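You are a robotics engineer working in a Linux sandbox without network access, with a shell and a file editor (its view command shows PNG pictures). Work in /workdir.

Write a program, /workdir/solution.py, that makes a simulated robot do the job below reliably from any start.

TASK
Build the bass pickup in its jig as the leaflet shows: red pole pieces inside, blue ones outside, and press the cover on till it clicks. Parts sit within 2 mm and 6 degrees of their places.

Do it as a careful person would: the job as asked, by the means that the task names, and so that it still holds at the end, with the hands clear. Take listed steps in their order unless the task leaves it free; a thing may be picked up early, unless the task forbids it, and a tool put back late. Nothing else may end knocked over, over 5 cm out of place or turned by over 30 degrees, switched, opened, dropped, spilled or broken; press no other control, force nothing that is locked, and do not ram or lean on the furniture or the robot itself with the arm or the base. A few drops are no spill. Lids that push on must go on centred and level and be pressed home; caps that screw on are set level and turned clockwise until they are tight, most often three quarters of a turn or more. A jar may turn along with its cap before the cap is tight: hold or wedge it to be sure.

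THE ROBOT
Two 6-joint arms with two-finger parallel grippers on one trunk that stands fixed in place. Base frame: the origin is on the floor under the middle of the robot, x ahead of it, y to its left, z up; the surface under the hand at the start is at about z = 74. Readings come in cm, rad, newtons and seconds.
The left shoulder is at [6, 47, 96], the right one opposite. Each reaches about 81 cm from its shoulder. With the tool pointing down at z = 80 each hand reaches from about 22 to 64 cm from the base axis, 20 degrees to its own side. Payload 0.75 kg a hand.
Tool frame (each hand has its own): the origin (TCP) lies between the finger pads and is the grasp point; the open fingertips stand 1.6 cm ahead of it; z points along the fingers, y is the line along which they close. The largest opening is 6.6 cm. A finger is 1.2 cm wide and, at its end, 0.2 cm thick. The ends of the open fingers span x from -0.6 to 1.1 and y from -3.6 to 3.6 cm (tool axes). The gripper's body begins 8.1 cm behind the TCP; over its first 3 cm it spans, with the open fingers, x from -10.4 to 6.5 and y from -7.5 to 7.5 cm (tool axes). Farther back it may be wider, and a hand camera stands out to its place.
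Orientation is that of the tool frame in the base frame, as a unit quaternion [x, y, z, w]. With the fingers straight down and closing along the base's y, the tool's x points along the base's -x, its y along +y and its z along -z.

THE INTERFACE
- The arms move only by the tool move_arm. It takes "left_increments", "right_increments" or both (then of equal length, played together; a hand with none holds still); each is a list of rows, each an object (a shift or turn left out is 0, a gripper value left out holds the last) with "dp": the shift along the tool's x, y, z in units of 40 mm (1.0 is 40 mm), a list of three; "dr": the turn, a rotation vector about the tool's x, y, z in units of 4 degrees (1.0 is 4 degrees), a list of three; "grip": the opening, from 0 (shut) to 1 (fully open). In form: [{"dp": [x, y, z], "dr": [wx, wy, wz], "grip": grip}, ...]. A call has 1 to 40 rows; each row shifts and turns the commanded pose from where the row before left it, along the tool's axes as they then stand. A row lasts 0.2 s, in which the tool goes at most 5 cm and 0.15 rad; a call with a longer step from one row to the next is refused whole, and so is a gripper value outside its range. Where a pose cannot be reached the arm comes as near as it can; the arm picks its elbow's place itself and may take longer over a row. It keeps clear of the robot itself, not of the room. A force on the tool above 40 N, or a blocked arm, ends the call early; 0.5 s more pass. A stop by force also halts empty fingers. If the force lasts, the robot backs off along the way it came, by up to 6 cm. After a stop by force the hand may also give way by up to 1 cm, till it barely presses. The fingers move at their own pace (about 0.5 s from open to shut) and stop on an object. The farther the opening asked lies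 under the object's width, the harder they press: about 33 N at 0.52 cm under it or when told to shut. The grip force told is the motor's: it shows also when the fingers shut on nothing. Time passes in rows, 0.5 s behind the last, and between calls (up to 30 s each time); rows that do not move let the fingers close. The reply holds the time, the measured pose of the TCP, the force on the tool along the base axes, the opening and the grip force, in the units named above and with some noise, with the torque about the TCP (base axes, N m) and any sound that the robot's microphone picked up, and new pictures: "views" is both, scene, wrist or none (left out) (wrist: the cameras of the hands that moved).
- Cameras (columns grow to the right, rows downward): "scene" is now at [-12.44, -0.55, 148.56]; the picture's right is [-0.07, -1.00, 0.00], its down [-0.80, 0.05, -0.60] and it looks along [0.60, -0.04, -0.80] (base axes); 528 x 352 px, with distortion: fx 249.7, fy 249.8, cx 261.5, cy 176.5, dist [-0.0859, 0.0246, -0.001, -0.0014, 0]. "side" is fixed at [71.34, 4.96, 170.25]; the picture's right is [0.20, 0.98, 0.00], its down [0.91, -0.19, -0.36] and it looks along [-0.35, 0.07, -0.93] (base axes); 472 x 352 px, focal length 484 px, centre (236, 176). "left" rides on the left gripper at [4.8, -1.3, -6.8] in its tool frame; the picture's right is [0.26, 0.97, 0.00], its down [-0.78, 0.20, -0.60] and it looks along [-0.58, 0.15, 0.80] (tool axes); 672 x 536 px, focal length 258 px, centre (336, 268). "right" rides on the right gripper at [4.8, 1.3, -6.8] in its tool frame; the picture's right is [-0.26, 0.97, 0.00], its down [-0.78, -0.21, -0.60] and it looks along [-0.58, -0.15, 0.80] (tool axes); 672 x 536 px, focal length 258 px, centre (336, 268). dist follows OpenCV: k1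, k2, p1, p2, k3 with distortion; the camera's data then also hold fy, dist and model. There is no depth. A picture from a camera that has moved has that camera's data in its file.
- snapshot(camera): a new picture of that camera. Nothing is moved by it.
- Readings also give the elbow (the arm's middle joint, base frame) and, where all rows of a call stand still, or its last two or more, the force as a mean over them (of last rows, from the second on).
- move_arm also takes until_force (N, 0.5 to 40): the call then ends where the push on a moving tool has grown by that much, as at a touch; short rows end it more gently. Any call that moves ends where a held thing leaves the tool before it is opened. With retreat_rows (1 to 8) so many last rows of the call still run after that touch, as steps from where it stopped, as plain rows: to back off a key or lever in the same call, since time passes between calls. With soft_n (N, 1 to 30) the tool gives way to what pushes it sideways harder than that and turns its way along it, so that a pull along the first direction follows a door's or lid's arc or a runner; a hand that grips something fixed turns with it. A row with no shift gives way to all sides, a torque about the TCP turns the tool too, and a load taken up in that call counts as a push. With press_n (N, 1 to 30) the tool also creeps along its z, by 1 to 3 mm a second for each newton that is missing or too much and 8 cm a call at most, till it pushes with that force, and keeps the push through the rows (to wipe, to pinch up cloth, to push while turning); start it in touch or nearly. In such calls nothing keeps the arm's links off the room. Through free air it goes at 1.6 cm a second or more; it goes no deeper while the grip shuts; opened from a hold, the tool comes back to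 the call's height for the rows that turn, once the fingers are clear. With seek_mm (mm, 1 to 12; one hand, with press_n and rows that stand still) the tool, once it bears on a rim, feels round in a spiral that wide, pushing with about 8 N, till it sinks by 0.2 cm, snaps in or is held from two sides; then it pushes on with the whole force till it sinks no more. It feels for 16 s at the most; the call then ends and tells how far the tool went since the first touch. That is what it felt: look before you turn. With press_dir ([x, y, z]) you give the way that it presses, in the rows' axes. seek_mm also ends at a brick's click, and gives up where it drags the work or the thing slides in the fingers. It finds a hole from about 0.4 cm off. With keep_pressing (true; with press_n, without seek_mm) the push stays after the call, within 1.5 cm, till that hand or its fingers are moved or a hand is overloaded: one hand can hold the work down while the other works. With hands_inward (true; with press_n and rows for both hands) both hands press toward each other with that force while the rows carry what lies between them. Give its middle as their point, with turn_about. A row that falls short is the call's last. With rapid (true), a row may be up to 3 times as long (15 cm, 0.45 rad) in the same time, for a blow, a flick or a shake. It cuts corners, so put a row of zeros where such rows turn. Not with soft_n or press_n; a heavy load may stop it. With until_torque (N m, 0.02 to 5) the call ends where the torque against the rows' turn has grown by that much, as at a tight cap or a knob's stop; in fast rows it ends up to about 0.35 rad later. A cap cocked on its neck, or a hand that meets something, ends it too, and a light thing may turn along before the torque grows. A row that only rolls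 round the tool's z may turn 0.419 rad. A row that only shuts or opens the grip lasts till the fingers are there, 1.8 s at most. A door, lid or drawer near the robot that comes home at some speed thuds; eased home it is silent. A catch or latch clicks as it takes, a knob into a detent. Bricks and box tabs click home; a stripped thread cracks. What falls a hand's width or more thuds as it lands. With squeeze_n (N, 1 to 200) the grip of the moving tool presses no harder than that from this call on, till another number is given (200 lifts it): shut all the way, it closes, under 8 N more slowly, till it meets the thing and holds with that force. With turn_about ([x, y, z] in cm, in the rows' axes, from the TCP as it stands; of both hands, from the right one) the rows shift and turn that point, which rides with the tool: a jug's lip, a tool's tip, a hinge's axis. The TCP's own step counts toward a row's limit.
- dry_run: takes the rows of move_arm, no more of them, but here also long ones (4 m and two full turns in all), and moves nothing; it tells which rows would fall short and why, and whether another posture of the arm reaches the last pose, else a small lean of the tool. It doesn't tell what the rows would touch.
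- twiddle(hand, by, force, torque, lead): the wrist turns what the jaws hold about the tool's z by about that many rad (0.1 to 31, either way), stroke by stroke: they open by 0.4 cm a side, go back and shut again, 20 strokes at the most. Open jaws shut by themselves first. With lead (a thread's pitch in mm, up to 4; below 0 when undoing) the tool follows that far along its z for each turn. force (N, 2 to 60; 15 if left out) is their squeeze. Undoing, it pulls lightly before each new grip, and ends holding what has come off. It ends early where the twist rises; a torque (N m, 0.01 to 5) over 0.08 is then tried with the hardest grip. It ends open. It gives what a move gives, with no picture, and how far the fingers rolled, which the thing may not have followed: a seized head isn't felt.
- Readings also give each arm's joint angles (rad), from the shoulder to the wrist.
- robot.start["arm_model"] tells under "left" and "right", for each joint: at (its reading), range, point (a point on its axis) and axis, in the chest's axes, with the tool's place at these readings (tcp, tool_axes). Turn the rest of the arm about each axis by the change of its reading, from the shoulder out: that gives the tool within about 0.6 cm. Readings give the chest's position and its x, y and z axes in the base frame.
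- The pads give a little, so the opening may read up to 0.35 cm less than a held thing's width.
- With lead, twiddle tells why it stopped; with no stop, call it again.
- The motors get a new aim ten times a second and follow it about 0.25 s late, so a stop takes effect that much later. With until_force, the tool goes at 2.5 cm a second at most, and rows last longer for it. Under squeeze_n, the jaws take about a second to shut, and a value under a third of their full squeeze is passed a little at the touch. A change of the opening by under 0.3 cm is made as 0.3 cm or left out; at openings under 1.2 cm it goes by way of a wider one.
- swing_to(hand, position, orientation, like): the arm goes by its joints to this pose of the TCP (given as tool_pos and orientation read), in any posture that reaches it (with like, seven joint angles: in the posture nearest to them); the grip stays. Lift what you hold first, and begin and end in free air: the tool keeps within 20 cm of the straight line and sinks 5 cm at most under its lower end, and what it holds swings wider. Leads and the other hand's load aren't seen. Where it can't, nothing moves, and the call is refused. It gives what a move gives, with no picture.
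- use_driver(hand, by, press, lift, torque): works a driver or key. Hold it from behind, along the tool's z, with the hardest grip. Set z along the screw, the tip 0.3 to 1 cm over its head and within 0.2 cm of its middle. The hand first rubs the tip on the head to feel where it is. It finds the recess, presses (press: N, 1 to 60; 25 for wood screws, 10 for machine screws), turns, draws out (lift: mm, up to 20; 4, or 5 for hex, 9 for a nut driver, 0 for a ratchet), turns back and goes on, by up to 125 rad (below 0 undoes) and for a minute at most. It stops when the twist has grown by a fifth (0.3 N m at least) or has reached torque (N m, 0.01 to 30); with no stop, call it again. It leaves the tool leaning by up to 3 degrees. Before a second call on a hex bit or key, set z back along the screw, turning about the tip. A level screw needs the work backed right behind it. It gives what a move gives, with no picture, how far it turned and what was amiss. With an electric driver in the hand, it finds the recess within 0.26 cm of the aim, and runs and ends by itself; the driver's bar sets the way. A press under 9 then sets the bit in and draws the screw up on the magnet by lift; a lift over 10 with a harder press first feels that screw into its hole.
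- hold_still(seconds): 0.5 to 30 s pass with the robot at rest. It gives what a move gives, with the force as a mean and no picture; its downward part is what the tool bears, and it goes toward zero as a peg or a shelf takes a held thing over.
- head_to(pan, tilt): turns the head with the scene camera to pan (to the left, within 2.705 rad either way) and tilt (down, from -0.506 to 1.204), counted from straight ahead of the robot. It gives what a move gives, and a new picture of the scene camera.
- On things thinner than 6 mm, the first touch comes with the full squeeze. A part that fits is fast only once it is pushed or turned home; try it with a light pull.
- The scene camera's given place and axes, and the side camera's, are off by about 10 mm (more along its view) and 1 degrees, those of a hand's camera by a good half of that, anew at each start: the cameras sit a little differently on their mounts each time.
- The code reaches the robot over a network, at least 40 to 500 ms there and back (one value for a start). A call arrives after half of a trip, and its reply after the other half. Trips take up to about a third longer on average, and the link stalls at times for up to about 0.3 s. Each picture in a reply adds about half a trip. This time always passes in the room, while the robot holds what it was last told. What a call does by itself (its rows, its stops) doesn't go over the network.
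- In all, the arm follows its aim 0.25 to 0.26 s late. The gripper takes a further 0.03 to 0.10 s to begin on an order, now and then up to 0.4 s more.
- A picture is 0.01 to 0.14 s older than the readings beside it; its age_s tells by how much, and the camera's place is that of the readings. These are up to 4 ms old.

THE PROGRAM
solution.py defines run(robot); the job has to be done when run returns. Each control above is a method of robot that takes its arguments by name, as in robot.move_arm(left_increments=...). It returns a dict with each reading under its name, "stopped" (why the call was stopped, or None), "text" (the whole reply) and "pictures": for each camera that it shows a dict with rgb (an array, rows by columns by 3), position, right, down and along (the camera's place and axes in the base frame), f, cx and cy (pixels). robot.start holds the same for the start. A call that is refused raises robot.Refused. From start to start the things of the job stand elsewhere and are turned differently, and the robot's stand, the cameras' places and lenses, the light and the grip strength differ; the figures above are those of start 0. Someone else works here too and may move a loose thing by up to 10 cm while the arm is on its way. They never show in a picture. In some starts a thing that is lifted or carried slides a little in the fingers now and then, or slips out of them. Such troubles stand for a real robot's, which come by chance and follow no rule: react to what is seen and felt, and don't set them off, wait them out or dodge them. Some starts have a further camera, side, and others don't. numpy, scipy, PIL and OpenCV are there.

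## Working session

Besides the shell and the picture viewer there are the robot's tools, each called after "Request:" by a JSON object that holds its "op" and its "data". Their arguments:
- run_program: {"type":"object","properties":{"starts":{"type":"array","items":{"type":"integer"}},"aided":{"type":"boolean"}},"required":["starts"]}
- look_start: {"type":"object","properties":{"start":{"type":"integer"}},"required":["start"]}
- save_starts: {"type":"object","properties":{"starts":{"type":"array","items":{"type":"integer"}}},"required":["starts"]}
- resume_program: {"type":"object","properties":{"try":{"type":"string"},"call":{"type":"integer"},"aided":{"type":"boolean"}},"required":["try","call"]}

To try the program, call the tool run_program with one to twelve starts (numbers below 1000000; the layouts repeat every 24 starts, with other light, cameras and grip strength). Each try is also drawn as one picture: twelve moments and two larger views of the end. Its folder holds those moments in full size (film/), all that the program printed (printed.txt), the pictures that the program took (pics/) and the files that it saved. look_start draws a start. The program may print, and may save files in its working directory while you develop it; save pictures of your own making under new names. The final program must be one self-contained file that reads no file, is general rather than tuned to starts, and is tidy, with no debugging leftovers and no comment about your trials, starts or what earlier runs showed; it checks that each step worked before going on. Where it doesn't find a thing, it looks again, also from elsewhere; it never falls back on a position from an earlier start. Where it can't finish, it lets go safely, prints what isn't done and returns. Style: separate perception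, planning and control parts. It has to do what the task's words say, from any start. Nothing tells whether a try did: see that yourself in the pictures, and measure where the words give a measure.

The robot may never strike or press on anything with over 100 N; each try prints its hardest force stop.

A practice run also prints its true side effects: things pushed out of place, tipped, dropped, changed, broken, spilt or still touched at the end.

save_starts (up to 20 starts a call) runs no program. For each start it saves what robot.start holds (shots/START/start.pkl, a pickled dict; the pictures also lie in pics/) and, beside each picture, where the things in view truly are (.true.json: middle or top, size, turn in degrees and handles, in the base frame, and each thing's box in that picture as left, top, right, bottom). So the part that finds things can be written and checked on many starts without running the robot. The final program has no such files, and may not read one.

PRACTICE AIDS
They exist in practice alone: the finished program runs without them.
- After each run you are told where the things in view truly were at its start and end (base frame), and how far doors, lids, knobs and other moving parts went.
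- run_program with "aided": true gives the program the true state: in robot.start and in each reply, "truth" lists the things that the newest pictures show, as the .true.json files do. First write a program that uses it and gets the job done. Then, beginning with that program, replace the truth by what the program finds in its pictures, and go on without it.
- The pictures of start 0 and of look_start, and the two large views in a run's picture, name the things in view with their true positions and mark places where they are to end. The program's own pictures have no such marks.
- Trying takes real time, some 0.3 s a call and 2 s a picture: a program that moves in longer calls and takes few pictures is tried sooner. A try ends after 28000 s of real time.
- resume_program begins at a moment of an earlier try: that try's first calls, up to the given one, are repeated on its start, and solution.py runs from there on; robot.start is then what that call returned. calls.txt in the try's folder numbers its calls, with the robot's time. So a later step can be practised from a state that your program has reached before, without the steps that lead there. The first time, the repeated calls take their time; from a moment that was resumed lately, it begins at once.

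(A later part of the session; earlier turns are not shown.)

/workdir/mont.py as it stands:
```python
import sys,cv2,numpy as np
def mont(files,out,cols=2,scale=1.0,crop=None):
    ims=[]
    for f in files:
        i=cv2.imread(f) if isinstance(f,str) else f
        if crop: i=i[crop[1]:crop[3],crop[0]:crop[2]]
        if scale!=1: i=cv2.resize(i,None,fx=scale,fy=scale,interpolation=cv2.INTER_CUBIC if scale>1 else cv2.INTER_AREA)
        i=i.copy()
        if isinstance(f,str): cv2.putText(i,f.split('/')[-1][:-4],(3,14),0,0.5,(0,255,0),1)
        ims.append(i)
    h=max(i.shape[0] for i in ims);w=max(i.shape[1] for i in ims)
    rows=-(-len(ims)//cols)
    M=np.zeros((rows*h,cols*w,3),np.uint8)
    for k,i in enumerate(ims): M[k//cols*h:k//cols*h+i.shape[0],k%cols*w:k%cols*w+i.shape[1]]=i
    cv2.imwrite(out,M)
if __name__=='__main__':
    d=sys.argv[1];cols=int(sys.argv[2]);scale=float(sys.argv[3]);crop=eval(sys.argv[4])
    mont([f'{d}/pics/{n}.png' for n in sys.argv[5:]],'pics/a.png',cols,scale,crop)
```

```bash
cd /workdir && cat src/e_calibration.py src/f_bench.py; cat an.py lay.py bd.sh build.sh mk.sh mall.sh
```

```text
# ======================================================================================
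# Perception: where the hands truly are
# ======================================================================================


class ArmModel:
    """Turns an arm's readings into the true poses of its tool and its camera.

    x holds six joint offsets, the error of the camera's mount, and the sag of two joints.
    """
    SPREAD = np.r_[[2 * DEG] * 6, [0.5] * 3, [0.6 * DEG] * 3, [0.3 * DEG] * 2]

    def __init__(self, start, side):
        self.chain = Chain(start, side)
        self.lens = start["pictures"][side]
        self.given_mount = inv(self.chain.at_start) @ camera_pose(self.lens)
        self.x = np.zeros(len(self.SPREAD))

    @property
    def mount(self):
        return self.given_mount @ twist(self.x[6:12])

    def offsets(self, q):
        return self.x[:6] + np.r_[0, self.x[12:] * self.chain.gravity_levers(q), 0, 0, 0]

    def tool(self, q):
        return self.chain.forward(q + self.offsets(q))

    def joints_for(self, T):
        """The readings at which the tool is truly at T."""
        q = self.chain.inverse(T)
        return q - self.offsets(q - self.x[:6])

    def camera(self, tool, opening):
        return Camera(self.lens, tool @ self.mount, [s.moved(tool) for s in finger_solids(opening)])

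    def view(self, picture, opening):
        q = self.chain.inverse(camera_pose(picture) @ inv(self.given_mount))
        tool = self.tool(q)
        view = View(picture, tool @ self.mount, self.camera(tool, opening).screens)
        view.q, view.tool = q, tool
        return view


class Calibration:
    """Finds the errors of both arms and the jig's pose from pictures of the baseplate."""

    def __init__(self):
        self.sightings, self.jig = [], None

    def add(self, model, view, fit):
        floor = np.diag([0.025] * 3 + [0.003] * 3) ** 2
        covariance = 3 * inv(fit.information + 1e-3 * np.eye(6)) + floor
        self.sightings.append((model, view.q, inv(view.T) @ fit.T,
                               np.linalg.cholesky(inv(covariance)).T))
        if self.jig is None:
            self.jig = pose(rot_z(yaw_of(fit.T)), (*fit.T[:2, 3], TABLE_Z + PLATE_TOP))
        self.solve()

    def misses(self, jig):
        return np.array([weight @ untwist(inv(model.tool(q) @ model.mount @ local) @ jig)
                         for model, q, local, weight in self.sightings])

    def agreeing(self, model):
        """How many of an arm's pictures the calibration explains."""
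        return sum(sighting[0] is model and norm(miss) < 6
                   for sighting, miss in zip(self.sightings, self.misses(self.jig)))

    def solve(self):
        models = list(dict.fromkeys(sighting[0] for sighting in self.sightings))
        spread = np.r_[np.tile(ArmModel.SPREAD, len(models)), 5, 5, 0.3]

        def jig_at(z):
            x = z * spread
            for model, part in zip(models, np.split(x[:-3], len(models))):
                model.x = part
            return self.jig @ pose(rot_z(x[-1]), (x[-3], x[-2], 0))

        z = np.r_[np.concatenate([model.x for model in models]), 0, 0, 0] / spread
        for scale in (np.inf, 30, 10, 5, 4):
            miss, J = jacobian(lambda z: self.misses(jig_at(z)).ravel(), z)
            weight = np.repeat(1 / (1 + (norm(miss.reshape(-1, 6), axis=1) / scale) ** 2), 6)
            z = z - np.linalg.solve(J.T @ (J * weight[:, None]) + np.eye(len(z)),
                                    J.T @ (weight * miss) + z)
        self.jig = jig_at(z)

# ======================================================================================
# Perception: the state of the bench
# ======================================================================================


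def share_shown(view, thing, screens):
    shape = thing.shape
    points = shape.paint.corners if thing.is_pole else shape.top.points
    return view.sees(apply(thing.T, points), screens, 0.15).mean()


def measure_loose(views, thing, screens):
    """The pose of a loose thing that is near where it is thought to be, or None."""
    if thing.is_pole:
        pixel = paint_near(views[-1], thing)
        score, T = (0, None) if pixel is None else pole_at(views, thing.name, pixel, screens)
        return T if score > 0.6 else None
    fit = fit_slab(views, thing.shape, thing.T, screens, thing.is_flat)
    return fit.T if min(fit.support(HOLES), fit.support(OUTLINE)) > 0.5 else None


def measure_held(view, load):
    """The pose, in tool axes, of the part in the fingers, or None."""
    pivot, spread = TIP - (0, 0, 0.4), np.array([0.15, 0.08, 0.12, 0.008, 0.04, 0.012])
    if load.is_pole:
        view = copy.copy(view)
        view.screens = [solid.moved(view.tool) for solid in finger_solids(2.0)]

    def fit_from(x, freedom):
        return fit_model([view], load.shape, lambda x: view.tool @ turned_about(load.T, pivot, x),
                         spread * (freedom, 1, freedom ** 0.5, 1, freedom, 1), (8, 6, 4, 3, 2, 2), x=x)

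    fits = [fit_from(np.zeros(6), 1)]
    if fits[0].support(OUTLINE, HOLES) < 0.75:
        ways = [load.T[:3, 0] * d for d in (0.5, 1, 2) if not load.is_pole] + [(0.4, 0, 0), (0, 0, 0.5)]
        fits += [fit_from((*np.multiply(way, sense), 0, turn, 0), 4) for way in ways
                 for sense in (-1, 1) for turn in (0, -0.25, 0.25)]
    fit = max(fits, key=lambda fit: fit.support(OUTLINE, HOLES) + 0.03 * (fit is fits[0]))
    return inv(view.tool) @ fit.T if fit.support(OUTLINE, HOLES) > 0.5 else None


class Bench:
    """What stands on the table, as far as it is known."""

    def __init__(self):
        self.calibration = Calibration()
        self.leaflet = self.rack = self.plate = None
        self.loose = []                 # in the base frame
        self.fitted = []                # in the plate's axes

    @property
    def jig(self):
        return self.calibration.jig

    def fixtures(self):
        if self.jig is None:
            return []
        leaflet = self.jig @ shift(0, 7, -PLATE_TOP) if self.leaflet is None else self.leaflet
        rack = [] if self.rack is None else [s.moved(self.rack) for s in (RACK.solid, RACK_FLANGE)]
        return [LEAFLET.solid.moved(leaflet)] + rack + [solid.moved(self.jig) for solid in JIG]

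    def screens(self, but=None):
        return (self.fixtures() + [part.solid.moved(self.plate) for part in self.fitted]
                + [thing.solid for thing in self.loose if thing is not but])

    def obstacles(self, but=None):
        return [TABLE] + self.screens(but)

    def missing(self):
        """The names of the parts whose place is not known."""
        return list((Counter(name for name, _ in STEPS)
                     - Counter(thing.name for thing in self.loose + self.fitted)).elements())

    def find_fixtures(self, views):
        if self.leaflet is None:
            self.leaflet = find_leaflet(views, self.jig)
        if self.rack is None:
            self.rack = find_rack(views, self.fixtures())

    def remeasure(self, view, screens=()):
        """Measures the loose things in view anew, and forgets those that are gone."""
        for thing in list(self.loose):
            distance, others = norm(thing.middle - view.eye), self.screens(thing) + list(screens)
            if distance < min(thing.seen_from + 10, 32) and share_shown(view, thing, others) > 0.9:
                T = measure_loose([view], thing, others)
                if T is None:
                    self.loose.remove(thing)
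                elif distance < thing.seen_from + 3:
                    thing.T, thing.seen_from = T, distance

    def discover(self, view, anywhere):
        """Adds the missing parts that a picture shows: on the table, or lying anywhere."""
        placed = self.loose + [part.moved(self.plate) for part in self.fitted]
        known, spotted = self.screens(), []
        shown = ~view.silhouette(known[:1] + [thing.solid for thing in placed if thing.is_pole], 2)
        for name in ("red pole", "blue pole"):
            for pixel in paint_spots(view, name, shown):
                score, T = pole_at([view], name, pixel, known)
                spotted += [Thing(name, T)] * int(score > 0.72)
        slabs = {SHAPES[name] for name in self.missing()} & {COIL, COVER}
        spotted += spot_slabs(view, slabs, known, flat=True)
        if anywhere and not any(thing.name in self.missing() for thing in spotted):
            spotted += spot_slabs(view, slabs, known[:1], flat=False)
        for thing in spotted:
            wanted = thing.is_pole or thing.name in self.missing()
            apart = all(norm(thing.middle - other.middle) > 0.8 for other in placed)
            if wanted and apart and share_shown(view, thing, known) > 0.6:
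                thing.seen_from = norm(thing.middle - view.eye)
                self.loose.append(thing)
                placed.append(thing)

    def measure_plate(self, view, screens=()):
        """Finds the baseplate, which has some play in the jig; tells whether that worked."""
        fit = fit_free([view], Assembly(self.fitted), self.jig, (0.12, 0.12, 0.025),
                       (0.003, 0.003, 0.012), screens=screens)
        found = fit.matched.sum() > 25 and fit.support() > 0.5
        if found:
            self.plate = fit.T
        return found

    def measure_seat(self, view, seat, screens):
        """Where a seat is; a pole's hole is found from the coil that it is in."""
        T = self.plate @ seat
        for coil in self.fitted:
            if coil.shape is COIL and coil.solid.distance(seat[:3, 3] + 0.5 * UP) < -0.5:
                others = [part.solid.moved(self.plate) for part in self.fitted if part is not coil]
                fit = fit_free([view], COIL, self.plate @ coil.T, (0.03, 0.03, 0.005),
                               (0.002, 0.002, 0.008), reaches=(3, 2, 2), screens=screens + others)
                T = fit.T @ inv(coil.T) @ seat
        return pose(rot_z(yaw_of(T)), T[:3, 3])

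    def measure_fitted(self, view, part):
        """The pose of a part that is on its seat or straight above it, or None."""
        thing = part.moved(self.plate)
        others = [other.solid.moved(self.plate) for other in self.fitted
                  if part.is_pole or other.is_pole]
        across = unit(np.cross(UP, view.eye - thing.middle))

        def place(x):
            return turned_about(thing.T, thing.middle, np.r_[x[0] * UP + x[1] * across, x[2:]])

        turn = 0.004 if part.is_pole else 0.02
        fit = max((fit_model([view], part.shape, place, (0.5, 0.06, turn, turn, turn), (5, 4, 3, 2, 2),
                             others, (height, 0, 0, 0, 0)) for height in (0, 0.4, 0.8)),
                  key=lambda fit: fit.support(OUTLINE, HOLES))
        painted = not part.is_pole or paint_overlap(view, part.name, fit.T, others) > 0.5
        return fit.T if painted and fit.support(OUTLINE, HOLES) > 0.5 else None
from lay import *
for n in map(int,sys.argv[1:]):
    b,M=layout(n);o=[]
    for name,seat in STEPS:
        if name in b.missing() and not any(t.name==name for t in b.loose): b.loose.append(Thing(name,shift(30,30,74)))
        for k in range(3):
            t=time.time();c=plan_step(b,M,name,seat)
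            if c is None: o.append('\n   NONE %s %s'%(name,[t.T[:2,3] for t in b.loose if t.name==name]));b.loose.remove([t for t in b.loose if t.name==name][0]);break
            ch=c.grasp.model.chain;sp=ch.span(c.source@c.grasp.taking),ch.span(c.target@c.grasp.tool)
            if max(sp)>58.5 or c.cost>6 or c.grasp.skew or time.time()-t>4: o.append('\n   %s %s %s %s lean %.0f skew %.0f off %.1f cost %.1f span %.1f %.1f %.0fs'%(name,c.source[:2,3],c.to_seat,'LR'[M.index(c.grasp.model)],np.arcsin(c.grasp.tool[0,2])/DEG,c.grasp.skew/DEG,tip_of(c.grasp.tool)[0],c.cost,*sp,time.time()-t))
            if c.to_seat: b.loose.remove(c.thing);break
            c.thing.T=c.target;c.thing.moves+=1
        b.fitted.append(Thing(name,seat))
    print(n,b.jig[:2,3],''.join(o),flush=True)
from devload import *
def layout(n):
    st=pickle.load(open(f'shots/{n}/start.pkl','rb'));TT={};b=Bench()
    for f in glob.glob(f'shots/{n}/pics/*.true.json'):
        for t in json.load(open(f))['things']: TT[(t['name'],tuple(t['centre']))]=t
    for (name,c),t in TT.items():
        k=next((k for k in SHAPES if k in name),None)
        if k:
            T=pose(rot_z(t['yaw']*DEG),(c[0],c[1],t['foot_top_z'][0]))
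            if t['tilt']>45: T=pose(rot_z(85*DEG)@rot_y(np.pi/2),(c[0],c[1],74.46))@shift(z=-.93)
            b.loose.append(Thing(k,T))
        if 'baseplate' in name: b.calibration.jig=b.plate=pose(rot_z(-np.pi/2),(c[0],c[1],75.7))
        if 'leaflet' in name: b.leaflet=pose(rot_z(t['yaw']*DEG),(c[0],c[1],74))@shift(y=-8.6)
    if b.leaflet is None: b.leaflet=b.jig@shift(0,18,-1.7)
    b.rack=b.jig@shift(-18.5,-1,-1.7)
    return b,[ArmModel(st,s) for s in('left','right')]
#!/bin/bash
cd /workdir; cat devlib.py ${1:-full.py} > dev.py; ./build.sh dev.py
#!/bin/bash
# usage: build.sh [extra dev file]
cd /workdir; cat src/[a-z]_*.py $1 > solution.py; python3 -c "import ast;ast.parse(open('solution.py').read())"
#!/bin/bash
# mk.sh layout [slips seed]
d=/workdir/mocks/$1${3:+_$3}; mkdir -p $d; cd $d; python3 /workdir/mock.py "$@" 2>&1 | tail -8; grep -E "PRINT|MOCK" dev.txt | cut -c1-120 | sed 's/Trying again: //' | head -${NP:-8}
#!/bin/bash
# mall.sh "slips seed" layouts...
cd /workdir; A=$1; shift
printf '%s\n' "$@" | NP=${NP:-4} xargs -P2 -I{} sh -c "timeout ${TO:-120} ./mk.sh {} $A > mocks/out_{}.txt"; for i in "$@"; do grep -v "is built\|^added" mocks/out_$i.txt | cut -c1-200; [ -s mocks/out_$i.txt ] || echo $i TIMEOUT; done
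```

```bash
cd /workdir && cat src/c_fitting.py src/d_finding.py
```

```text
# ======================================================================================
# Perception: fitting models to pictures
# ======================================================================================

# Hue (degrees, from and to) and least saturation.
TINTS = {"red pole": (340, 371, 0.38), "blue pole": (200, 245, 0.3), "brass": (37, 60, 0.33),
         "wood": (20, 37, 0.25)}


def on_table(points, margin=0.0):
    """Which points lie over the part of the table where the work is."""
    flat = np.asarray(points)[..., :2]
    return np.all((flat > WORK_AREA[0] - margin) & (flat < WORK_AREA[1] + margin), axis=-1)


def camera_pose(picture):
    axes = np.transpose([picture["right"], picture["down"], picture["along"]])
    return pose(Rotation.from_matrix(axes).as_matrix(), picture["position"])


class Camera:
    """A hand camera at pose T, with the bodies that stand before its lens."""

    def __init__(self, picture, T, screens=()):
        self.T, self.screens, self.f = T, list(screens), picture["f"]
        self.centre = np.array([picture["cx"], picture["cy"]]) - 0.5
        self.size = np.array(picture["rgb"].shape[1::-1])

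    @property
    def eye(self):
        return self.T[:3, 3]

    def project(self, points):
        local = (np.asarray(points) - self.eye) @ self.T[:3, :3]
        return local[..., :2] / np.maximum(local[..., 2:], 1e-3) * self.f + self.centre

    def rays(self, pixels):
        flat = (np.asarray(pixels, float) - self.centre) / self.f
        return np.concatenate([flat, np.ones_like(flat[..., :1])], -1) @ self.T[:3, :3].T

    def at_height(self, pixels, z):
        rays = self.rays(pixels)
        return self.eye + rays * (z - self.eye[2]) / np.minimum(rays[..., 2:], -1e-3)

    def sees(self, points, screens=(), margin=0.08):
        pixels = self.project(points)
        seen = np.all((pixels > 3) & (pixels < self.size - 4), axis=1)
        for solid in itertools.chain(self.screens, screens):
            seen &= ~solid.hides(self.eye, points, margin)
        return seen

    def silhouette(self, solids, grow=0):
        """Pixels covered by the solids."""
        mask = np.zeros(self.size[::-1], np.uint8)
        for solid in solids:
            corners = solid.corners
            depth = (corners - self.eye) @ self.T[:3, 2] - 0.3
            cuts = [corners[i] + (corners[j] - corners[i]) * depth[i] / (depth[i] - depth[j])
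                    for i in np.flatnonzero(depth > 0) for j in np.flatnonzero(depth <= 0)]
            points = np.array(list(corners[depth > 0]) + cuts)
            if len(points) >= 3:
                hull = cv2.convexHull(np.clip(self.project(points), -2e4, 2e4).astype(np.int32))
                cv2.fillConvexPoly(mask, hull, 1)
        return cv2.dilate(mask, np.ones((2 * grow + 1,) * 2, np.uint8)) > 0


class View(Camera):
    """A picture, with its colours scaled so that the table is a neutral grey of 120."""

    def __init__(self, picture, T, screens=()):
        super().__init__(picture, T, screens)
        self.picture = picture
        self.open = ~self.silhouette(self.screens, 3)
        pixels = np.argwhere(self.open)[::23, ::-1]
        table = pixels[on_table(self.at_height(pixels, TABLE_Z), -8.0)]
        columns, rows = (table if len(table) > 300 else pixels).T
        rgb = picture["rgb"].astype(np.float32)
        self.rgb = rgb * (120 / np.median(rgb[rows, columns], axis=0).clip(20))
        fine = (self.rgb - cv2.GaussianBlur(self.rgb, (0, 0), 1.5)).mean(axis=2)
        self.grain = max(0.7, 1.5 * float(np.median(abs(fine[rows, columns]))))
        hue, saturation, value = cv2.split(
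            cv2.cvtColor(cv2.GaussianBlur(self.rgb, (0, 0), 0.8), cv2.COLOR_RGB2HSV))
        self.tinted = {tint: ((hue - low) % 360 < high - low) & (saturation > least)
                       & (saturation * value > 18) & self.open
                       for tint, (low, high, least) in TINTS.items()}


def sample(image, pixels):
    flat = pixels.reshape(-1, 2).astype(np.float32)
    grid = np.zeros((len(flat) // 1000 + 1, 1000, 2), np.float32)
    grid.reshape(-1, 2)[:len(flat)] = flat
    values = cv2.remap(image, grid, None, cv2.INTER_CUBIC, borderMode=cv2.BORDER_REPLICATE)
    return values.reshape((-1,) + image.shape[2:])[:len(flat)].reshape(
        pixels.shape[:-1] + image.shape[2:])


def in_picture(view, edges):
    """The edges' pixels and their outward normals there."""
    pixels = view.project(edges.points)
    along = unit(view.project(edges.points + 0.01 * edges.tangents) - pixels)
    normals = along[:, ::-1] * (1, -1)
    out = view.project(edges.points + 0.01 * edges.outward) - pixels
    return pixels, normals * np.where(np.sum(normals * out, axis=1) < 0, -1, 1)[:, None]


def contrast(inner, outer, colour):
    """The step from inner to outer, in each edge's own channel."""
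    step = inner - outer
    return np.where(colour.any(axis=-1), np.sum(step * colour, axis=-1), norm(step, axis=-1) / 1.7)


def search_edges(view, edges, reach):
    """Looks across each edge for the nearest clear step: pixels, normals and trust."""
    pixels, normals = in_picture(view, edges)
    offsets = np.arange(-reach - 1.25, reach + 1.3, 0.25)
    lines = pixels[:, None] + offsets[:, None] * normals[:, None]
    along = (normals[:, ::-1] * (1, -1))[:, None]
    profile = sum(sample(view.rgb, lines + k * along) for k in (-0.9, 0, 0.9)) / 3
    steps = contrast(profile[:, :-8], profile[:, 8:], edges.colour[:, None])
    before, here, after = steps[:, :-2], steps[:, 1:-1], steps[:, 2:]
    offsets = offsets[5:-5]
    clear = np.maximum(here - 2.0 * view.grain, 0) * (here >= before) * (here > after)
    best = np.argmax(np.sqrt(clear) * np.exp(-(offsets / reach) ** 2), axis=1)
    a, b, c, clear = (v[np.arange(len(best)), best] for v in (before, here, after, clear))
    found = offsets[best] + 0.125 * np.clip((a - c) / np.minimum(a - 2 * b + c, -1e-6), -1, 1)
    return pixels + found[:, None] * normals, normals, clear / (clear + 2.5 * view.grain)


@dataclass
class Fit:
    T: np.ndarray
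    x: np.ndarray = None
    information: np.ndarray = None      # what the pictures tell about x
    matched: np.ndarray = field(default_factory=lambda: np.zeros(3))    # by group of edges
    shown: np.ndarray = field(default_factory=lambda: np.zeros(3))

    def support(self, *groups):
        """The share of the visible edges that were found where the model has them."""
        groups = list(groups or (OUTLINE, HOLES, FOOT))
        return self.matched[groups].sum() / max(self.shown[groups].sum(), 12)


def fit_model(views, shape, place, spread, reaches=(6, 4, 3, 2, 2), screens=(), x=None):
    """Finds the x for which the shape, posed at place(x), lies on the pictures' edges.

    spread is how far each element of x is expected to be from zero.
    """
    spread = np.asarray(spread, float)
    x = np.zeros(len(spread)) if x is None else np.array(x, float)
    for reach in reaches:
        T, found = place(x), []
        for view in views:
            edges = shape.edges(apply(inv(T), view.eye))
            edges = edges[view.sees(apply(T, edges.points), screens)]
            if len(edges.points):
                found.append((view, edges, *search_edges(view, edges.moved(T), reach)))
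        if not found:
            return Fit(T, x, np.zeros((len(x), len(x))))

        def misses(x):
            T = place(x)
            return np.concatenate([np.sum((view.project(apply(T, edges.points)) - pixels) * normals,
                                          axis=1) for view, edges, pixels, normals, _ in found])

        trust = np.concatenate([item[4] for item in found])
        miss, J = jacobian(misses, x)
        step = np.zeros(len(x))
        for scale in np.array([0.6, 0.3, 0.2, 0.2]) * reach:
            weight = trust / (1 + ((miss + J @ step) / scale) ** 2) ** 2 / 0.5 ** 2
            information = J.T @ (J * weight[:, None])
            step = -np.linalg.solve(information + np.diag(spread ** -2),
                                    J.T @ (weight * miss) + x / spread ** 2)
        x = x + step
    groups = np.concatenate([item[1].group for item in found])
    matched = np.minimum(1.5 * trust, 1) * np.exp(-(misses(x) / 1.0) ** 4)
    return Fit(place(x), x, information, np.bincount(groups, matched, 3),
               np.bincount(groups, None, 3).astype(float))


def turned_about(T, point, x):
    """T, turned by x[3:] about a point and shifted by x[:3], all in the outer frame."""
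    return pose(None, point) @ twist(x) @ pose(None, -np.asarray(point)) @ T


def fit_free(views, shape, T, shifts, turns, **options):
    """Fits all six freedoms, along and about the base axes, with these spreads."""
    middle = apply(T, shape.height * UP)
    return fit_model(views, shape, lambda x: turned_about(T, middle, x), np.r_[shifts, turns],
                     **options)


# ======================================================================================
# Perception: finding things
# ======================================================================================


@dataclass(eq=False)
class Thing:
    name: str
    T: np.ndarray
    seen_from: float = np.inf       # the distance of the camera that measured it
    moves: int = 0                  # how often it has been set down elsewhere

    @property
    def shape(self):
        return SHAPES[self.name]

    @property
    def solid(self):
        return self.shape.solid.moved(self.T)

    @property
    def is_pole(self):
        return isinstance(self.shape, Rod)

    @property
    def is_lying(self):
        return tilt_of(self.T) > 45 * DEG

    @property
    def is_flat(self):
        return tilt_of(self.T) < 3 * DEG and self.T[2, 3] < TABLE_Z + 0.35

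    @property
    def middle(self):
        return apply(self.T, self.shape.middle if self.is_pole else self.shape.height * UP)

    def moved(self, T):
        return Thing(self.name, T @ self.T, moves=self.moves)


def blobs(mask, least):
    """The pixels of each connected patch."""
    count, labels, stats, _ = cv2.connectedComponentsWithStats(mask.astype(np.uint8))
    for label, (x, y, width, height, area) in enumerate(stats):
        if label and area >= least:
            yield np.argwhere(labels[y:y + height, x:x + width] == label)[:, ::-1] + (x, y)


def box_round(points):
    """Pose, length and width of the smallest rectangle round level points."""
    (x, y), (a, b), angle = cv2.minAreaRect(points[:, :2].astype(np.float32))
    yaw = angle * DEG + (np.pi / 2 if b > a else 0)
    return pose(rot_z(yaw), (x, y, points[0, 2])), max(a, b), min(a, b)


def turned_like(T, other):
    """T or T turned half round, whichever is more like the other pose."""
    return T if T[:3, 0] @ other[:3, 0] >= 0 else T @ pose(rot_z(np.pi))


def find_plate(view, expected=None):
    """The fit of the bare baseplate, in its own axes, or None."""
    guesses = [] if expected is None else [expected]
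    for pixels in blobs(view.tinted["brass"], 300):
        T, length, width = box_round(view.at_height(pixels, TABLE_Z + PLATE_TOP))
        if on_table(T[:3, 3]) and 7.5 < length < 12 and 4.2 < width < 7:
            guesses.append(turned_like(T, pose(rot_z(-np.pi / 2))))
    fits = []
    for guess in guesses:
        fit = fit_model([view], PLATE, lambda x: guess @ twist(x), [2] * 3 + [0.1] * 3,
                        (14, 10, 7, 5, 3, 2, 2, 2))
        near = expected is None or norm((fit.T - expected)[:3, 3]) < 6
        if near and fit.matched.sum() > 95 and fit.support() > 0.75 and tilt_of(fit.T) < 12 * DEG:
            fits.append(fit)
    return max(fits, key=lambda fit: fit.matched.sum(), default=None)


def find_rack(views, screens):
    """The pose of the wooden rack, or None."""
    fits = []
    for view in views:
        for pixels in blobs(view.tinted["wood"] & ~view.silhouette(screens, 3), 400):
            T, length, width = box_round(view.at_height(pixels, TABLE_Z + 1))
            if on_table(T[:3, 3]) and abs(length - 15.4) + 2 * abs(width - 8) < 4:
                fits.append(fit_free([view], RACK, T @ shift(z=-1), (0.6, 0.6, 0.002),
                                     (1e-4, 1e-4, 0.05), reaches=(10, 8, 6, 4, 3, 2)))
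    fit = max(fits, key=lambda fit: fit.matched.sum(), default=None)
    return fit.T if fit and fit.support() > 0.5 else None


def step_score(view, edges, poses):
    """For each pose, how much of the edges lies on steps from light inside to dark outside."""
    grey = np.log(cv2.GaussianBlur(view.rgb.mean(axis=2), (0, 0), 1.0) + 20)
    grey[~view.open] = np.nan
    grey[[0, -1]] = grey[:, [0, -1]] = np.nan
    inner, outer = (sample(grey, view.project(
        (edges.points + side * edges.outward) @ poses[:, :3, :3].transpose(0, 2, 1)
        + poses[:, None, :3, 3])) for side in (-0.35, 0.35))
    return np.nan_to_num(np.clip(inner - outer, -0.15, 0.15) / 0.15).sum(axis=1)


def find_leaflet(views, jig):
    """The pose of the leaflet that stands behind the jig, or None."""
    poses = np.array([jig @ pose(rot_z(turn * DEG)) @ shift(along, behind, -PLATE_TOP)
                      for turn in range(-25, 26, 2) for behind in np.arange(5, 28, 0.4)
                      for along in (-15, 0, 15)])
    T = poses[np.argmax(sum(step_score(view, LEAFLET.foot, poses) for view in views))]
    poses = np.array([T @ shift(along) for along in np.arange(-25, 25, 0.3)])
    T = poses[np.argmax(sum(step_score(view, LEAFLET.edges(None), poses) for view in views))]
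    fit = fit_model(views, LEAFLET, lambda x: T @ pose(rot_z(x[2]), (x[0], x[1], 0)), (1, 1, 0.05))
    return fit.T if fit.matched[FOOT] > 15 and fit.support(FOOT) > 0.4 else None


def paint_overlap(view, name, T, screens):
    """How well a pole's paint and the pixels of its colour cover each other, from 0 to 1."""
    paint = SHAPES[name].paint.moved(T)
    pixels = view.project(paint.corners)
    low, high = (np.clip(corner, 0, view.size - 1).astype(int)
                 for corner in (pixels.min(axis=0) - 4, pixels.max(axis=0) + 6))
    grid = np.mgrid[low[0]:high[0], low[1]:high[1]].reshape(2, -1).T
    if not len(grid):
        return 0.0
    ends = view.eye + unit(view.rays(grid)) * norm(paint.corners.mean(axis=0) - view.eye)
    shown = view.sees(ends, screens, 0.0) & view.open[grid[:, 1], grid[:, 0]]
    inside = paint.hides(view.eye, 2 * ends - view.eye, 0.0) & shown
    colour = view.tinted[name][grid[:, 1], grid[:, 0]] & shown
    return np.sum(colour & inside) / max(np.sum(colour | inside), 1)


def resting_poses(view, rod, pixel, solids, lying):
    """The poses in which a pole, at rest on something, would have its paint at a pixel."""
    turns = [rot_z(k * 30 * DEG) @ rot_y(np.pi / 2) for k in range(12)] if lying else [np.eye(3)]
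    for support, R in itertools.product([TABLE] + solids, turns):
        paint = R @ rod.middle
        T = pose(R, view.at_height(pixel, support.top + lying * rod.radius + paint[2]) - paint)
        centre = apply(T, rod.height / 2 * UP)
        if (support.distance(np.r_[centre[:2], support.top]) < 0.2
                and all(solid.distance(centre) > 0.15 for solid in solids)):
            yield T


def fit_pole(views, name, T, screens):
    """Fits a pole that stands or lies about at T; gives a score from 0 to 1 and the pose."""
    rod = SHAPES[name]
    middle, turn = apply(T, rod.middle), 0.3 if tilt_of(T) > 45 * DEG else 1e-3
    fit = fit_model(views, rod, lambda x: turned_about(T, middle, np.r_[x[:3], 0, 0, x[3]]),
                    (0.3, 0.3, 0.06, turn), (8, 5, 3, 2, 2), screens)
    overlap = paint_overlap(views[-1], name, fit.T, screens)
    return 0.5 * fit.support(OUTLINE) + 0.2 * fit.support(FOOT) + 0.3 * overlap, fit.T


def pole_at(views, name, pixel, screens):
    """The score and the pose of the pole whose paint is at a pixel of the last picture."""
    fits = [(0, None)]
    for lying in (False, True):
        fits += [fit_pole(views, name, T, screens)
                 for T in resting_poses(views[-1], SHAPES[name], pixel, screens, lying)]
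        best = max(fits, key=lambda fit: fit[0])
        if best[0] > 0.82:
            break
    return best


def paint_spots(view, name, shown):
    """The middles of the patches of a pole's colour that are about as big as its paint."""
    for pixels in blobs(view.tinted[name] & shown, 12):
        point = view.at_height(pixels.mean(axis=0), TABLE_Z + 1.5)
        sight = point - view.eye
        area = view.f ** 2 * norm(sight) / (sight @ view.T[:3, 2]) ** 3
        if on_table(point) and area > 25 and 0.3 < len(pixels) / area < 2.2:
            yield pixels.mean(axis=0)


def paint_near(view, thing):
    """The middle of the pixels of a pole's colour round the place where it should be, or None."""
    pixels = np.argwhere(view.tinted[thing.name])[:, ::-1]
    rays, aim = unit(view.rays(pixels)), unit(thing.middle - view.eye)
    for radius in (1.1, 0.8, 0.7):
        near = norm(rays - aim, axis=1) < radius / norm(thing.middle - view.eye)
        if near.sum() < 10:
            return None
        aim = unit(rays[near].mean(axis=0))
    return pixels[near].mean(axis=0)


def edge_field(view, z, scale, screens):
    """The edges of the picture laid out flat at height z, as doubled-angle vectors."""
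    fine = 2 * scale
    xs, ys = (np.arange(low * fine, high * fine) / fine + 0.5 / fine for low, high in WORK_AREA.T)
    points = np.stack(np.broadcast_arrays(xs[None], ys[:, None], z), axis=-1)
    pixels = view.project(points).astype(np.float32)
    flat = cv2.remap(np.log(cv2.GaussianBlur(view.rgb, (0, 0), 0.7) + 20), pixels, None,
                     cv2.INTER_LINEAR)
    shown = cv2.remap((view.open & ~view.silhouette(screens, 2)).astype(np.uint8), pixels, None,
                      cv2.INTER_NEAREST)
    shown &= norm(points - view.eye, axis=-1) < 55
    flat, shown = (cv2.resize(a, None, fx=0.5, fy=0.5, interpolation=cv2.INTER_AREA)
                   for a in (flat, cv2.erode(shown, np.ones((7, 7), np.uint8))))
    gx, gy = (cv2.Sobel(flat, -1, *order) / 8 for order in ((1, 0), (0, 1)))
    doubled = np.stack([np.mean(gx * gx - gy * gy, axis=2), np.mean(2 * gx * gy, axis=2)], axis=-1)
    return doubled / (norm(doubled, axis=-1, keepdims=True) + 0.04 ** 2) * shown[..., None]


def match_slab(view, slab, z, screens, scale=5):
    """Rough poses at which the top face of a slab that lies at z matches the picture's edges."""
    field_ = edge_field(view, z + slab.height, scale, screens).astype(np.float32)
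    half = int(5.5 * scale)
    field_ = cv2.copyMakeBorder(field_, *[half] * 4, cv2.BORDER_CONSTANT)
    yaws, scores = np.arange(36) * 5 * DEG, []
    for yaw in yaws:
        edges = slab.top.moved(pose(rot_z(yaw)))
        angle = 2 * np.arctan2(edges.outward[:, 1], edges.outward[:, 0])
        template = np.zeros((2 * half + 1, 2 * half + 1, 2), np.float32)
        column, row = np.rint(edges.points[:, :2] * scale + half).astype(int).T
        np.add.at(template, (row, column), np.c_[np.cos(angle), np.sin(angle)] / len(angle))
        scores.append(cv2.matchTemplate(field_, template, cv2.TM_CCORR))
    best, turn = np.max(scores, axis=0), np.argmax(scores, axis=0)
    peaks = np.argwhere((best > 0.3) & (best == cv2.dilate(best, np.ones((5, 5), np.uint8))))
    for row, column in sorted(peaks, key=lambda peak: -best[tuple(peak)])[:8]:
        x, y = WORK_AREA[0] + (np.array([column, row]) + 0.5) / scale
        yield pose(rot_z(yaws[turn[row, column]]), (x, y, z))


def coil_colour(view, T, screens):
    points = apply(T, [(x, y, COIL.height) for x in np.linspace(-3, 3, 13) for y in (-0.8, 0.8)])
    red, _, blue = np.median(sample(view.rgb, view.project(points[view.sees(points, screens)])), 0)
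    return "cream coil" if red > 1.1 * blue and red > 90 else "black coil"


def fit_slab(views, slab, T, screens, flat):
    """Fits a coil or the cover that lies flat on the table, or anyhow."""
    if flat:
        T = pose(rot_z(yaw_of(T)), (*T[:2, 3], TABLE_Z))
    rise, tilt = (0.1, 0.005) if flat else (0.8, 0.2)

    def fit_from(T):
        return fit_free(views, slab, T, (0.5, 0.5, rise), (tilt, tilt, 0.1), screens=screens,
                        reaches=(10, 6, 4, 3, 2, 2) if flat else (10, 8, 6, 5, 4, 3, 2, 2))

    fit = fit_from(T)
    if fit.support(HOLES) > 0.3:        # it may have caught on one hole too far along
        others = [fit_from(fit.T @ shift(way * HOLE_PITCH)) for way in (-1, 1)]
        fit = max([fit] + others, key=lambda fit: fit.matched.sum() - 0.4 * fit.shown.sum())
    return fit


def spot_slabs(view, slabs, screens, flat):
    """Coils and the cover: those that lie flat on the table, or those that lie on something."""
    fits = [(slab, fit_slab([view], slab, T, screens, flat)) for slab in slabs
            for height in ((0,) if flat else (0.7, 1.7, 3.2))
            for T in match_slab(view, slab, TABLE_Z + height, screens)]
    found = []
    for slab, fit in sorted(fits, key=lambda item: -item[1].matched.sum()):
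        whole = fit.shown[[OUTLINE, HOLES]].sum() > 0.65 * len(slab.top.points)
        if whole and fit.support(OUTLINE) > 0.6 and fit.support(HOLES) > 0.5:
            thing = Thing("cover" if slab is COVER else coil_colour(view, fit.T, screens), fit.T)
            if all(other.solid.distance(thing.middle - 0.5 * UP) > 0.5 for other in found):
                found.append(thing)
    return found
```

```bash
cd /workdir && cat devlib.py full.py exp4.py; cat devload.py ed.py; ls runs
```

```text
import pickle,json,glob,os,time,traceback
np.set_printoptions(precision=2,suppress=True,linewidth=220,floatmode='fixed')
_out=open('dev.txt','w')
def P(*a): _out.write(' '.join(map(str,a))+'\n');_out.flush()
class Counting:
    def __init__(s,robot,n=0): s.r=robot;s.n=n;s.start=robot.start;s.Refused=robot.Refused;s.log=[]
    def __getattr__(s,k):
        f=getattr(s.r,k)
        def g(**kw):
            s.n+=1;r=f(**kw)
            s.log.append((s.n,k,kw,{a:b for a,b in r.items() if a not in('pictures',)}))
            if r.get('stopped'): P('  STOP',s.n,r['stopped'])
            for l in r.get('text','').split('\n'):
                if l and not l.startswith(('left','right','time_s','chest','head pan','Shown','pict')) and k!='snapshot': P('  TEXT',s.n,l[:260])
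            return r
        return g
def bgr(p): return np.ascontiguousarray(np.clip(p['rgb'] if isinstance(p,dict) else p.rgb,0,255).astype(np.uint8)[...,::-1])
def gam(i,g=0.55): return (255*(i/255.)**g).astype(np.uint8)
def overlay(v,items,size=240,pad=12,g=.7,text='',screens=()):
    U=[]
    for sh,T in items:
        e=sh.edges(apply(inv(T),v.eye));P_=apply(T,e.points);U.append((v.project(P_),v.sees(P_,screens)))
    u=np.clip(U[0][0],0,v.size);c=(u.min(0)+u.max(0))/2;s=size/(np.ptp(u,axis=0).max()+2*pad)
    A=np.array([[s,0,size/2-s*c[0]],[0,s,size/2-s*c[1]]]);im=gam(cv2.warpAffine(bgr(v),A,(size,size),flags=cv2.INTER_CUBIC),g)
    for k,(u,ok) in enumerate(U):
        for p in (u[ok]-c)*s+size/2: cv2.circle(im,(int(p[0]*16),int(p[1]*16)),11,[(0,255,0),(255,255,0),(255,0,255)][min(k,2)],-1,cv2.LINE_AA,4)
    cv2.putText(im,text,(3,14),0,.45,(0,255,255));return im
SHEET=[]
def sheet(name='sheet.png',cols=8):
    if SHEET:
        n=-len(SHEET)%cols;L=SHEET+[SHEET[0]*0]*n
        cv2.imwrite(name,np.vstack([np.hstack(L[i:i+cols]) for i in range(0,len(L),cols)]))
def rel(T,S):
    if T is None: return 'None'
    e=untwist(inv(S)@T);return '[%.1f %.1f %.1f|%.1f %.1f %.1f]'%(*e[:3]*10,*e[3:]/DEG)
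def tt(t): return t and (t.name,t.T,t.seen_from,t.moves)
def save_state(B,tag):
    b=B.bench;r=B.arms[0].robot
    pickle.dump(dict(n=r.n,start={**r.start,'pictures':{k:{**v,'rgb':np.zeros(v['rgb'].shape[:2]+(0,))} for k,v in r.start['pictures'].items()}},arms={a.side:(a.model.x,a.command,a.drift,{k:v for k,v in a.reply.items() if k!='pictures'},a.sinking,tt(a.load)) for a in B.arms},jig=b.jig,plate=b.plate,leaflet=b.leaflet,rack=b.rack,
      loose=[tt(t) for t in b.loose],fitted=[tt(t) for t in b.fitted],active=B.active and B.active.side,last_seen=B.last_seen),open('state_%s.pkl'%tag,'wb'));P('checkpoint',tag,'t=%.0f'%(B.active.reply['time_s'] if B.active else 0),time.strftime('%X'))
def load_state(robot,path):
    S=pickle.load(open(path,'rb'));robot=Counting(robot,S['n']);robot.start=S['start'];B=Builder(robot);b=B.bench
    for a in B.arms:
        a.model.x,a.command,a.drift,r,a.sinking,l=S['arms'][a.side];a.note(r);a.load=l and Thing(*l)
        if a.side==S['active']: B.active=a
    b.calibration.jig,b.plate,b.leaflet,b.rack=S['jig'],S['plate'],S['leaflet'],S['rack'];b.loose=[Thing(*t) for t in S['loose']];b.fitted=[Thing(*t) for t in S['fitted']]
    B.last_seen=S.get('last_seen');return B
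def hook(owner,name):
    def deco(w):
        if isinstance(owner,dict):
            f=owner[name];owner[name]=lambda *a,**k:w(f,*a,**k)
        else:
            f=getattr(owner,name);setattr(owner,name,lambda *a,**k:w(f,*a,**k))
    return deco
G=globals();CUR={}
def N(): return CUR['B'].arms[0].robot.n
def show_map(b): return ' '.join('%s(%.1f,%.1f%s)'%(t.name[:3]+t.name[-4],*t.T[:2,3],',L' if t.is_lying else '') for t in b.loose)
@hook(Builder,'__init__')
def _(f,B,robot): CUR['B']=B;f(B,robot if isinstance(robot,Counting) else Counting(robot))
@hook(Builder,'calibrate')
def _(f,B,a):
    r=f(B,a);c=B.bench.calibration;P('cal',a.side,len(r),a.model.x[:6]/DEG,c.jig[:3,3],'%.1f'%(yaw_of(c.jig)/DEG),norm(c.misses(c.jig),axis=1).round().astype(int)[-len(r):]);return r
@hook(Builder,'search')
def _(f,B,*a,**k):
    m=B.bench.missing();n=N();f(B,*a,**k)
    if m: b=B.bench;P('search',len(m),'calls',n,N(),'missing',b.missing(),show_map(b),'leaflet',b.leaflet is not None and b.leaflet[:2,3],'rack',b.rack is not None and b.rack[:2,3])
def print(*a): P('PRINT',N(),*a)
@hook(Builder,'try_step')
def _(f,B,name,seat): save_state(B,str(N()));return f(B,name,seat)
@hook(Builder,'locate')
def _(f,B,arm,thing,grasp,views):
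    T=thing.T;n=len(B.bench.loose)
    try: f(B,arm,thing,grasp,views)
    except Trouble:
        if views: SHEET.append(overlay(views[-1],[(thing.shape,thing.T)],text='%d LOCATE'%N(),pad=40))
        raise
    finally:
        if norm((T-thing.T)[:3,3])>.4 or n!=len(B.bench.loose): P('  located',N(),rel(thing.T,T),show_map(B.bench) if n!=len(B.bench.loose) else '')
@hook(Arm,'bear_down')
def _(f,a,depth):
    T=a.tool;o=[];send=a.send;r=unit((T[:3,3]-a.chain.shoulder)*(1,1,0));A=np.array([r,np.cross(UP,r),UP]);n=N()
    def s(rows,**kw): send(rows,**kw);o.append('%.0f,%.0f,%.1f/%.0f,%.0f,%.0f'%(*A@(tip_of(a.tool)-tip_of(T))*10,*A@a.reply[a.side+'_contact_force']))
    a.send=s
    try: return f(a,depth)
    finally: del a.send;P('  bear',n,depth,a.clicked,' '.join(o))
@hook(G,'plan_step')
def _(f,b,models,name,seat):
    t=time.time();c=f(b,models,name,seat)
    if c is None: P('PLAN none',name,show_map(b));return c
    ch=c.grasp.model.chain;P('PLAN',N(),name,c.source[:2,3],'seat' if c.to_seat else c.target[:2,3],'L' if ch.shoulder[1]>0 else 'R','skew %.0f'%(c.grasp.skew/DEG)*(c.grasp.skew!=0),'lean %.0f off %.1f cost %.1f span %.1f %.1f (%.1fs)'%(np.arcsin(c.grasp.tool[0,2])/DEG,tip_of(c.grasp.tool)[0],c.cost,ch.span(c.source@c.grasp.taking),ch.span(c.target@c.grasp.tool),time.time()-t));return c
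@hook(G,'measure_held')
def _(f,v,load):
    h=f(v,load);P('  held',N(),rel(h,load.T));CUR['held']=(load.shape,v.tool@(load.T if h is None else h))
    if h is None: SHEET.append(overlay(v,[CUR['held']],text='%d NOT held'%N(),pad=30))
    return h
@hook(Bench,'measure_plate')
def _(f,b,v,screens=()):
    r=f(b,v,screens)
    if not r or norm((b.plate-b.jig)[:3,3])>.15: P('  plate',r,rel(b.plate,b.jig))
    if CUR['B'].active.load: SHEET.append(overlay(v,[(Assembly(b.fitted),b.plate),CUR['held']],text='%d seat'%N()))
    return r
@hook(Bench,'measure_fitted')
def _(f,b,v,part):
    T=f(b,v,part);P('  fitted',N(),part.name,rel(T,b.plate@part.T));SHEET.append(overlay(v,[(part.shape,b.plate@part.T if T is None else T)],text='%d fitted'%N(),pad=25));return T
@hook(Arm,'lower')
def _(f,a,held,goal,*k,**kw):
    r=unit((goal[:3,3]-a.chain.shoulder)*(1,1,0));A=np.array([r,np.cross(UP,r),UP]);o=[];n=N();send=a.send;rows=[]
    def pos(): return '%.1f,%.1f,%.1f'%tuple(A@(a.tool@held-goal)[:3,3]*10)
    def s(rows,**kw): send(rows,**kw);o.append(('p' if not any(rows[0]['dr']) else 'n')+pos())
    o.append(pos());a.send=s
    try: return f(a,held,goal,*k,**kw)
    finally: del a.send;P('  lower',n,'%.2f'%k[0],len(o),' '.join(o[1:] if len(k)>1 else o[-1:]))
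@hook(Arm,'grip')
def _(f,a,o): f(a,o);o==0 and min(abs(a.opening-w) for w in(.8,2.08,4.87))>.06 and P('  grip',N(),a.opening)
def finish():
    sheet();pickle.dump(CUR['B'].arms[0].robot.log,open('log.pkl','wb'))
_run=run
def run(robot):
    import resource
    try: _run(robot)
    except Exception: P(traceback.format_exc());raise
    finally:
        P('END',N(),time.strftime('%X'),'cpu %.0f mem %.0f'%(time.process_time(),resource.getrusage(0).ru_maxrss/1000));finish()
def run(robot):
    B=load_state(robot,'/workdir/runs/022_start1/state_1.pkl')
    try:
        for name,seat in STEPS[len(B.bench.fitted):]: B.do_step(name,seat)
        save_state(B,'end')
    finally: finish()
import pickle,sys,glob,time
for _f in sorted(glob.glob('/workdir/src/[a-z]_*.py')): exec(compile(open(_f).read(),_f,'exec'))
np.set_printoptions(precision=2,suppress=True,linewidth=200,floatmode='fixed',sign=' ')
from mont import mont
def bgr(p): return np.ascontiguousarray(np.clip(p['rgb'] if isinstance(p,dict) else p.rgb,0,255).astype(np.uint8)[...,::-1])
def gam(i,g=0.55): return (255*(i/255.)**g).astype(np.uint8)
def view3(h,pic,opening=6.6,_c={}):
    if not _c:
        st=pickle.load(open('shots/3/start.pkl','rb'));cal=pickle.load(open('cal3.pkl','rb'))
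        for k in cal:
            m=_c[k]=ArmModel(st,k);m.x[:6]=cal[k][1];m.x[6:12]=untwist(inv(m.given_mount)@cal[k][2])
    return _c[h].view(pic,opening)
def rect(v,T,xr,yr,ppc):
    X,Y=np.meshgrid(np.arange(xr[0]*ppc,xr[1]*ppc)/ppc,np.arange(yr[0]*ppc,yr[1]*ppc)/ppc)
    uv=v.project(apply(T,np.stack([X,Y,0*X],-1))).astype(np.float32)
    return np.ascontiguousarray(np.clip(cv2.remap(v.rgb,uv[...,0],uv[...,1],cv2.INTER_CUBIC),0,255).astype(np.uint8)[...,::-1])
def grid(im,xr,yr,ppc,step=1,col=(0,255,0)):
    o=im.copy()
    for x in np.arange(np.ceil(xr[0]),xr[1],step): cv2.line(o,(int((x-xr[0])*ppc),0),(int((x-xr[0])*ppc),9999),col if x else (0,0,255));cv2.putText(o,'%g'%x,(int((x-xr[0])*ppc)+2,12),0,.4,col)
    for y in np.arange(np.ceil(yr[0]),yr[1],step): cv2.line(o,(0,int((y-yr[0])*ppc)),(9999,int((y-yr[0])*ppc)),col if y else (0,0,255));cv2.putText(o,'%g'%y,(2,int((y-yr[0])*ppc)-2),0,.4,col)
    return cv2.addWeighted(im,.55,o,.45,0)
def overlay(v,items,size=330,pad=12,g=.7,text='',screens=()):
    """crop round the first item; draws model edge points of all (shape,T)"""
    U=[]
    for sh,T in items:
        e=sh.edges(apply(inv(T),v.eye));P=apply(T,e.points);U.append((v.project(P),v.sees(P,screens)))
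    u=np.clip(U[0][0],0,v.size);c=(u.min(0)+u.max(0))/2;s=size/(np.ptp(u,axis=0).max()+2*pad)
    A=np.array([[s,0,size/2-s*c[0]],[0,s,size/2-s*c[1]]]);im=gam(cv2.warpAffine(bgr(v),A,(size,size),flags=cv2.INTER_CUBIC),g)
    for k,(u,ok) in enumerate(U):
        for p in (u[ok]-c)*s+size/2: cv2.circle(im,(int(p[0]*16),int(p[1]*16)),14,[(0,255,0),(255,255,0),(255,0,255)][min(k,2)],-1,cv2.LINE_AA,4)
    cv2.putText(im,text,(3,14),0,.45,(0,255,255));return im
def dims(views,make,d0,T,free=(0,1,2,5),iters=6):
    """joint fit of shape dimensions and pose; each view may shift a little"""
    d=np.array(d0,float);n=len(d);x=np.zeros(6);sh=np.zeros((len(views),3))
    for reach in (4,3,2,2,2,2)[:iters]:
        F=[]
        for k,v in enumerate(views):
            Tk=shift(*sh[k])@T@twist(x);eye=apply(inv(Tk),v.eye);e=make(d).edges(eye);ok=v.sees(apply(Tk,e.points))
            if ok.sum()>10: F.append((k,v,eye,ok,len(ok),*search_edges(v,e[ok].moved(Tk),reach)))
        def res(z):
            S=make(z[:n]);xx=np.zeros(6);xx[list(free)]=z[n:n+len(free)];s=z[n+len(free):].reshape(-1,3);o=[]
            for k,v,eye,ok,m,px,nr,w in F:
                P=S.edges(eye).points
                o.append(np.sum((v.project(apply(shift(*s[k])@T@twist(xx),P[ok]))-px)*nr,1)*np.sqrt(w) if len(P)==m else np.zeros(ok.sum()))
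            return np.concatenate(o+[s.ravel()/0.02,(z[:n]-d0)/0.5])
        z0=np.r_[d,x[list(free)],sh.ravel()];r,J=jacobian(res,z0);st=np.zeros(len(z0))
        for i in range(6):
            w=1/(1+((r+J@st)/(0.2*reach))**2)**2;w[-sh.size-n:]=1;st=-np.linalg.solve(J.T@(J*w[:,None])+1e-6*np.eye(len(z0)),J.T@(w*r))
        z=z0+st;d=z[:n];x[list(free)]=z[n:n+len(free)];sh=z[n+len(free):].reshape(-1,3)
    return d,T@twist(x),sh
import json,copy
def load_pic(f):
    d=json.load(open(f[:-4]+'.json'));d=dict(d);d['rgb']=cv2.imread(f)[...,::-1].copy();return d
def model_from(state,side):
    S=pickle.load(open(state,'rb'));m=ArmModel(S['start'],side);m.x=S['arms'][side][0];return m,S
def rel(T,S):
    e=untwist(inv(S)@T);return 'mm %s deg %s'%(e[:3]*10,e[3:]/DEG)
def run_views(run,state=None):
    state=state or sorted(glob.glob(run+'/state_*.pkl'))[0];V=[];S=None;M={}
    for side in('left','right'): M[side],S=model_from(state,side)
    for f in sorted(glob.glob(run+'/pics/*_left.png')+glob.glob(run+'/pics/*_right.png')):
        side=f[:-4].split('_')[-1]
        if '/000_' in f: continue
        v=M[side].view(load_pic(f),6.6);v.name=f.split('/')[-1][:-4];v.side=side;V.append(v)
    return V,S,M
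def crop(v,p,r=3.0,size=240,g=.7,text=''):
    c=v.project(np.array(p,float));h=r*v.f/max((np.array(p)-v.eye)@v.T[:3,2],1);s=size/2/h
    im=gam(cv2.warpAffine(bgr(v),np.array([[s,0,size/2-s*c[0]],[0,s,size/2-s*c[1]]]),(size,size),flags=cv2.INTER_CUBIC),g)
    cv2.putText(im,text,(3,14),0,.45,(0,255,255));return im
def tile(L,cols=6,name='pics/a.png'):
    L=L+[L[0]*0]*(-len(L)%cols);cv2.imwrite(name,np.vstack([np.hstack(L[i:i+cols]) for i in range(0,len(L),cols)]))
def bench_from(path):
    S=pickle.load(open(path,'rb'));b=Bench();M=[]
    for side in('left','right'): m=ArmModel(S['start'],side);m.x=S['arms'][side][0];M.append(m)
    b.calibration.jig,b.plate,b.leaflet,b.rack=S['jig'],S['plate'],S['leaflet'],S['rack'];b.loose=[Thing(*t) for t in S['loose']];b.fitted=[Thing(*t) for t in S['fitted']]
    return b,M,S
def sub(p,pairs):
    p='/workdir/src/'+p if '/' not in p else p
    s=open(p).read()
    for a,b in pairs:
        if isinstance(a,tuple):
            i=s.index(a[0]);j=s.index(a[1],i) if a[1] else len(s);s=s[:i]+b+s[j:]
        else:
            assert a in s,(p,a);s=s.replace(a,b,1)
    open(p,'w').write(s)
002_start1
004_start0
005_start3
006_start3
007_start0
007_start20
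008_start0
009_start0
010_start0
011_start1
011_start22
012_start1
013_start1
014_start1
015_start1
016_start1
017_start1
018_start1
019_start1
020_start1
021_start1
022_start1
023_start1
024_start15
024_start17
024_start20
024_start6
```

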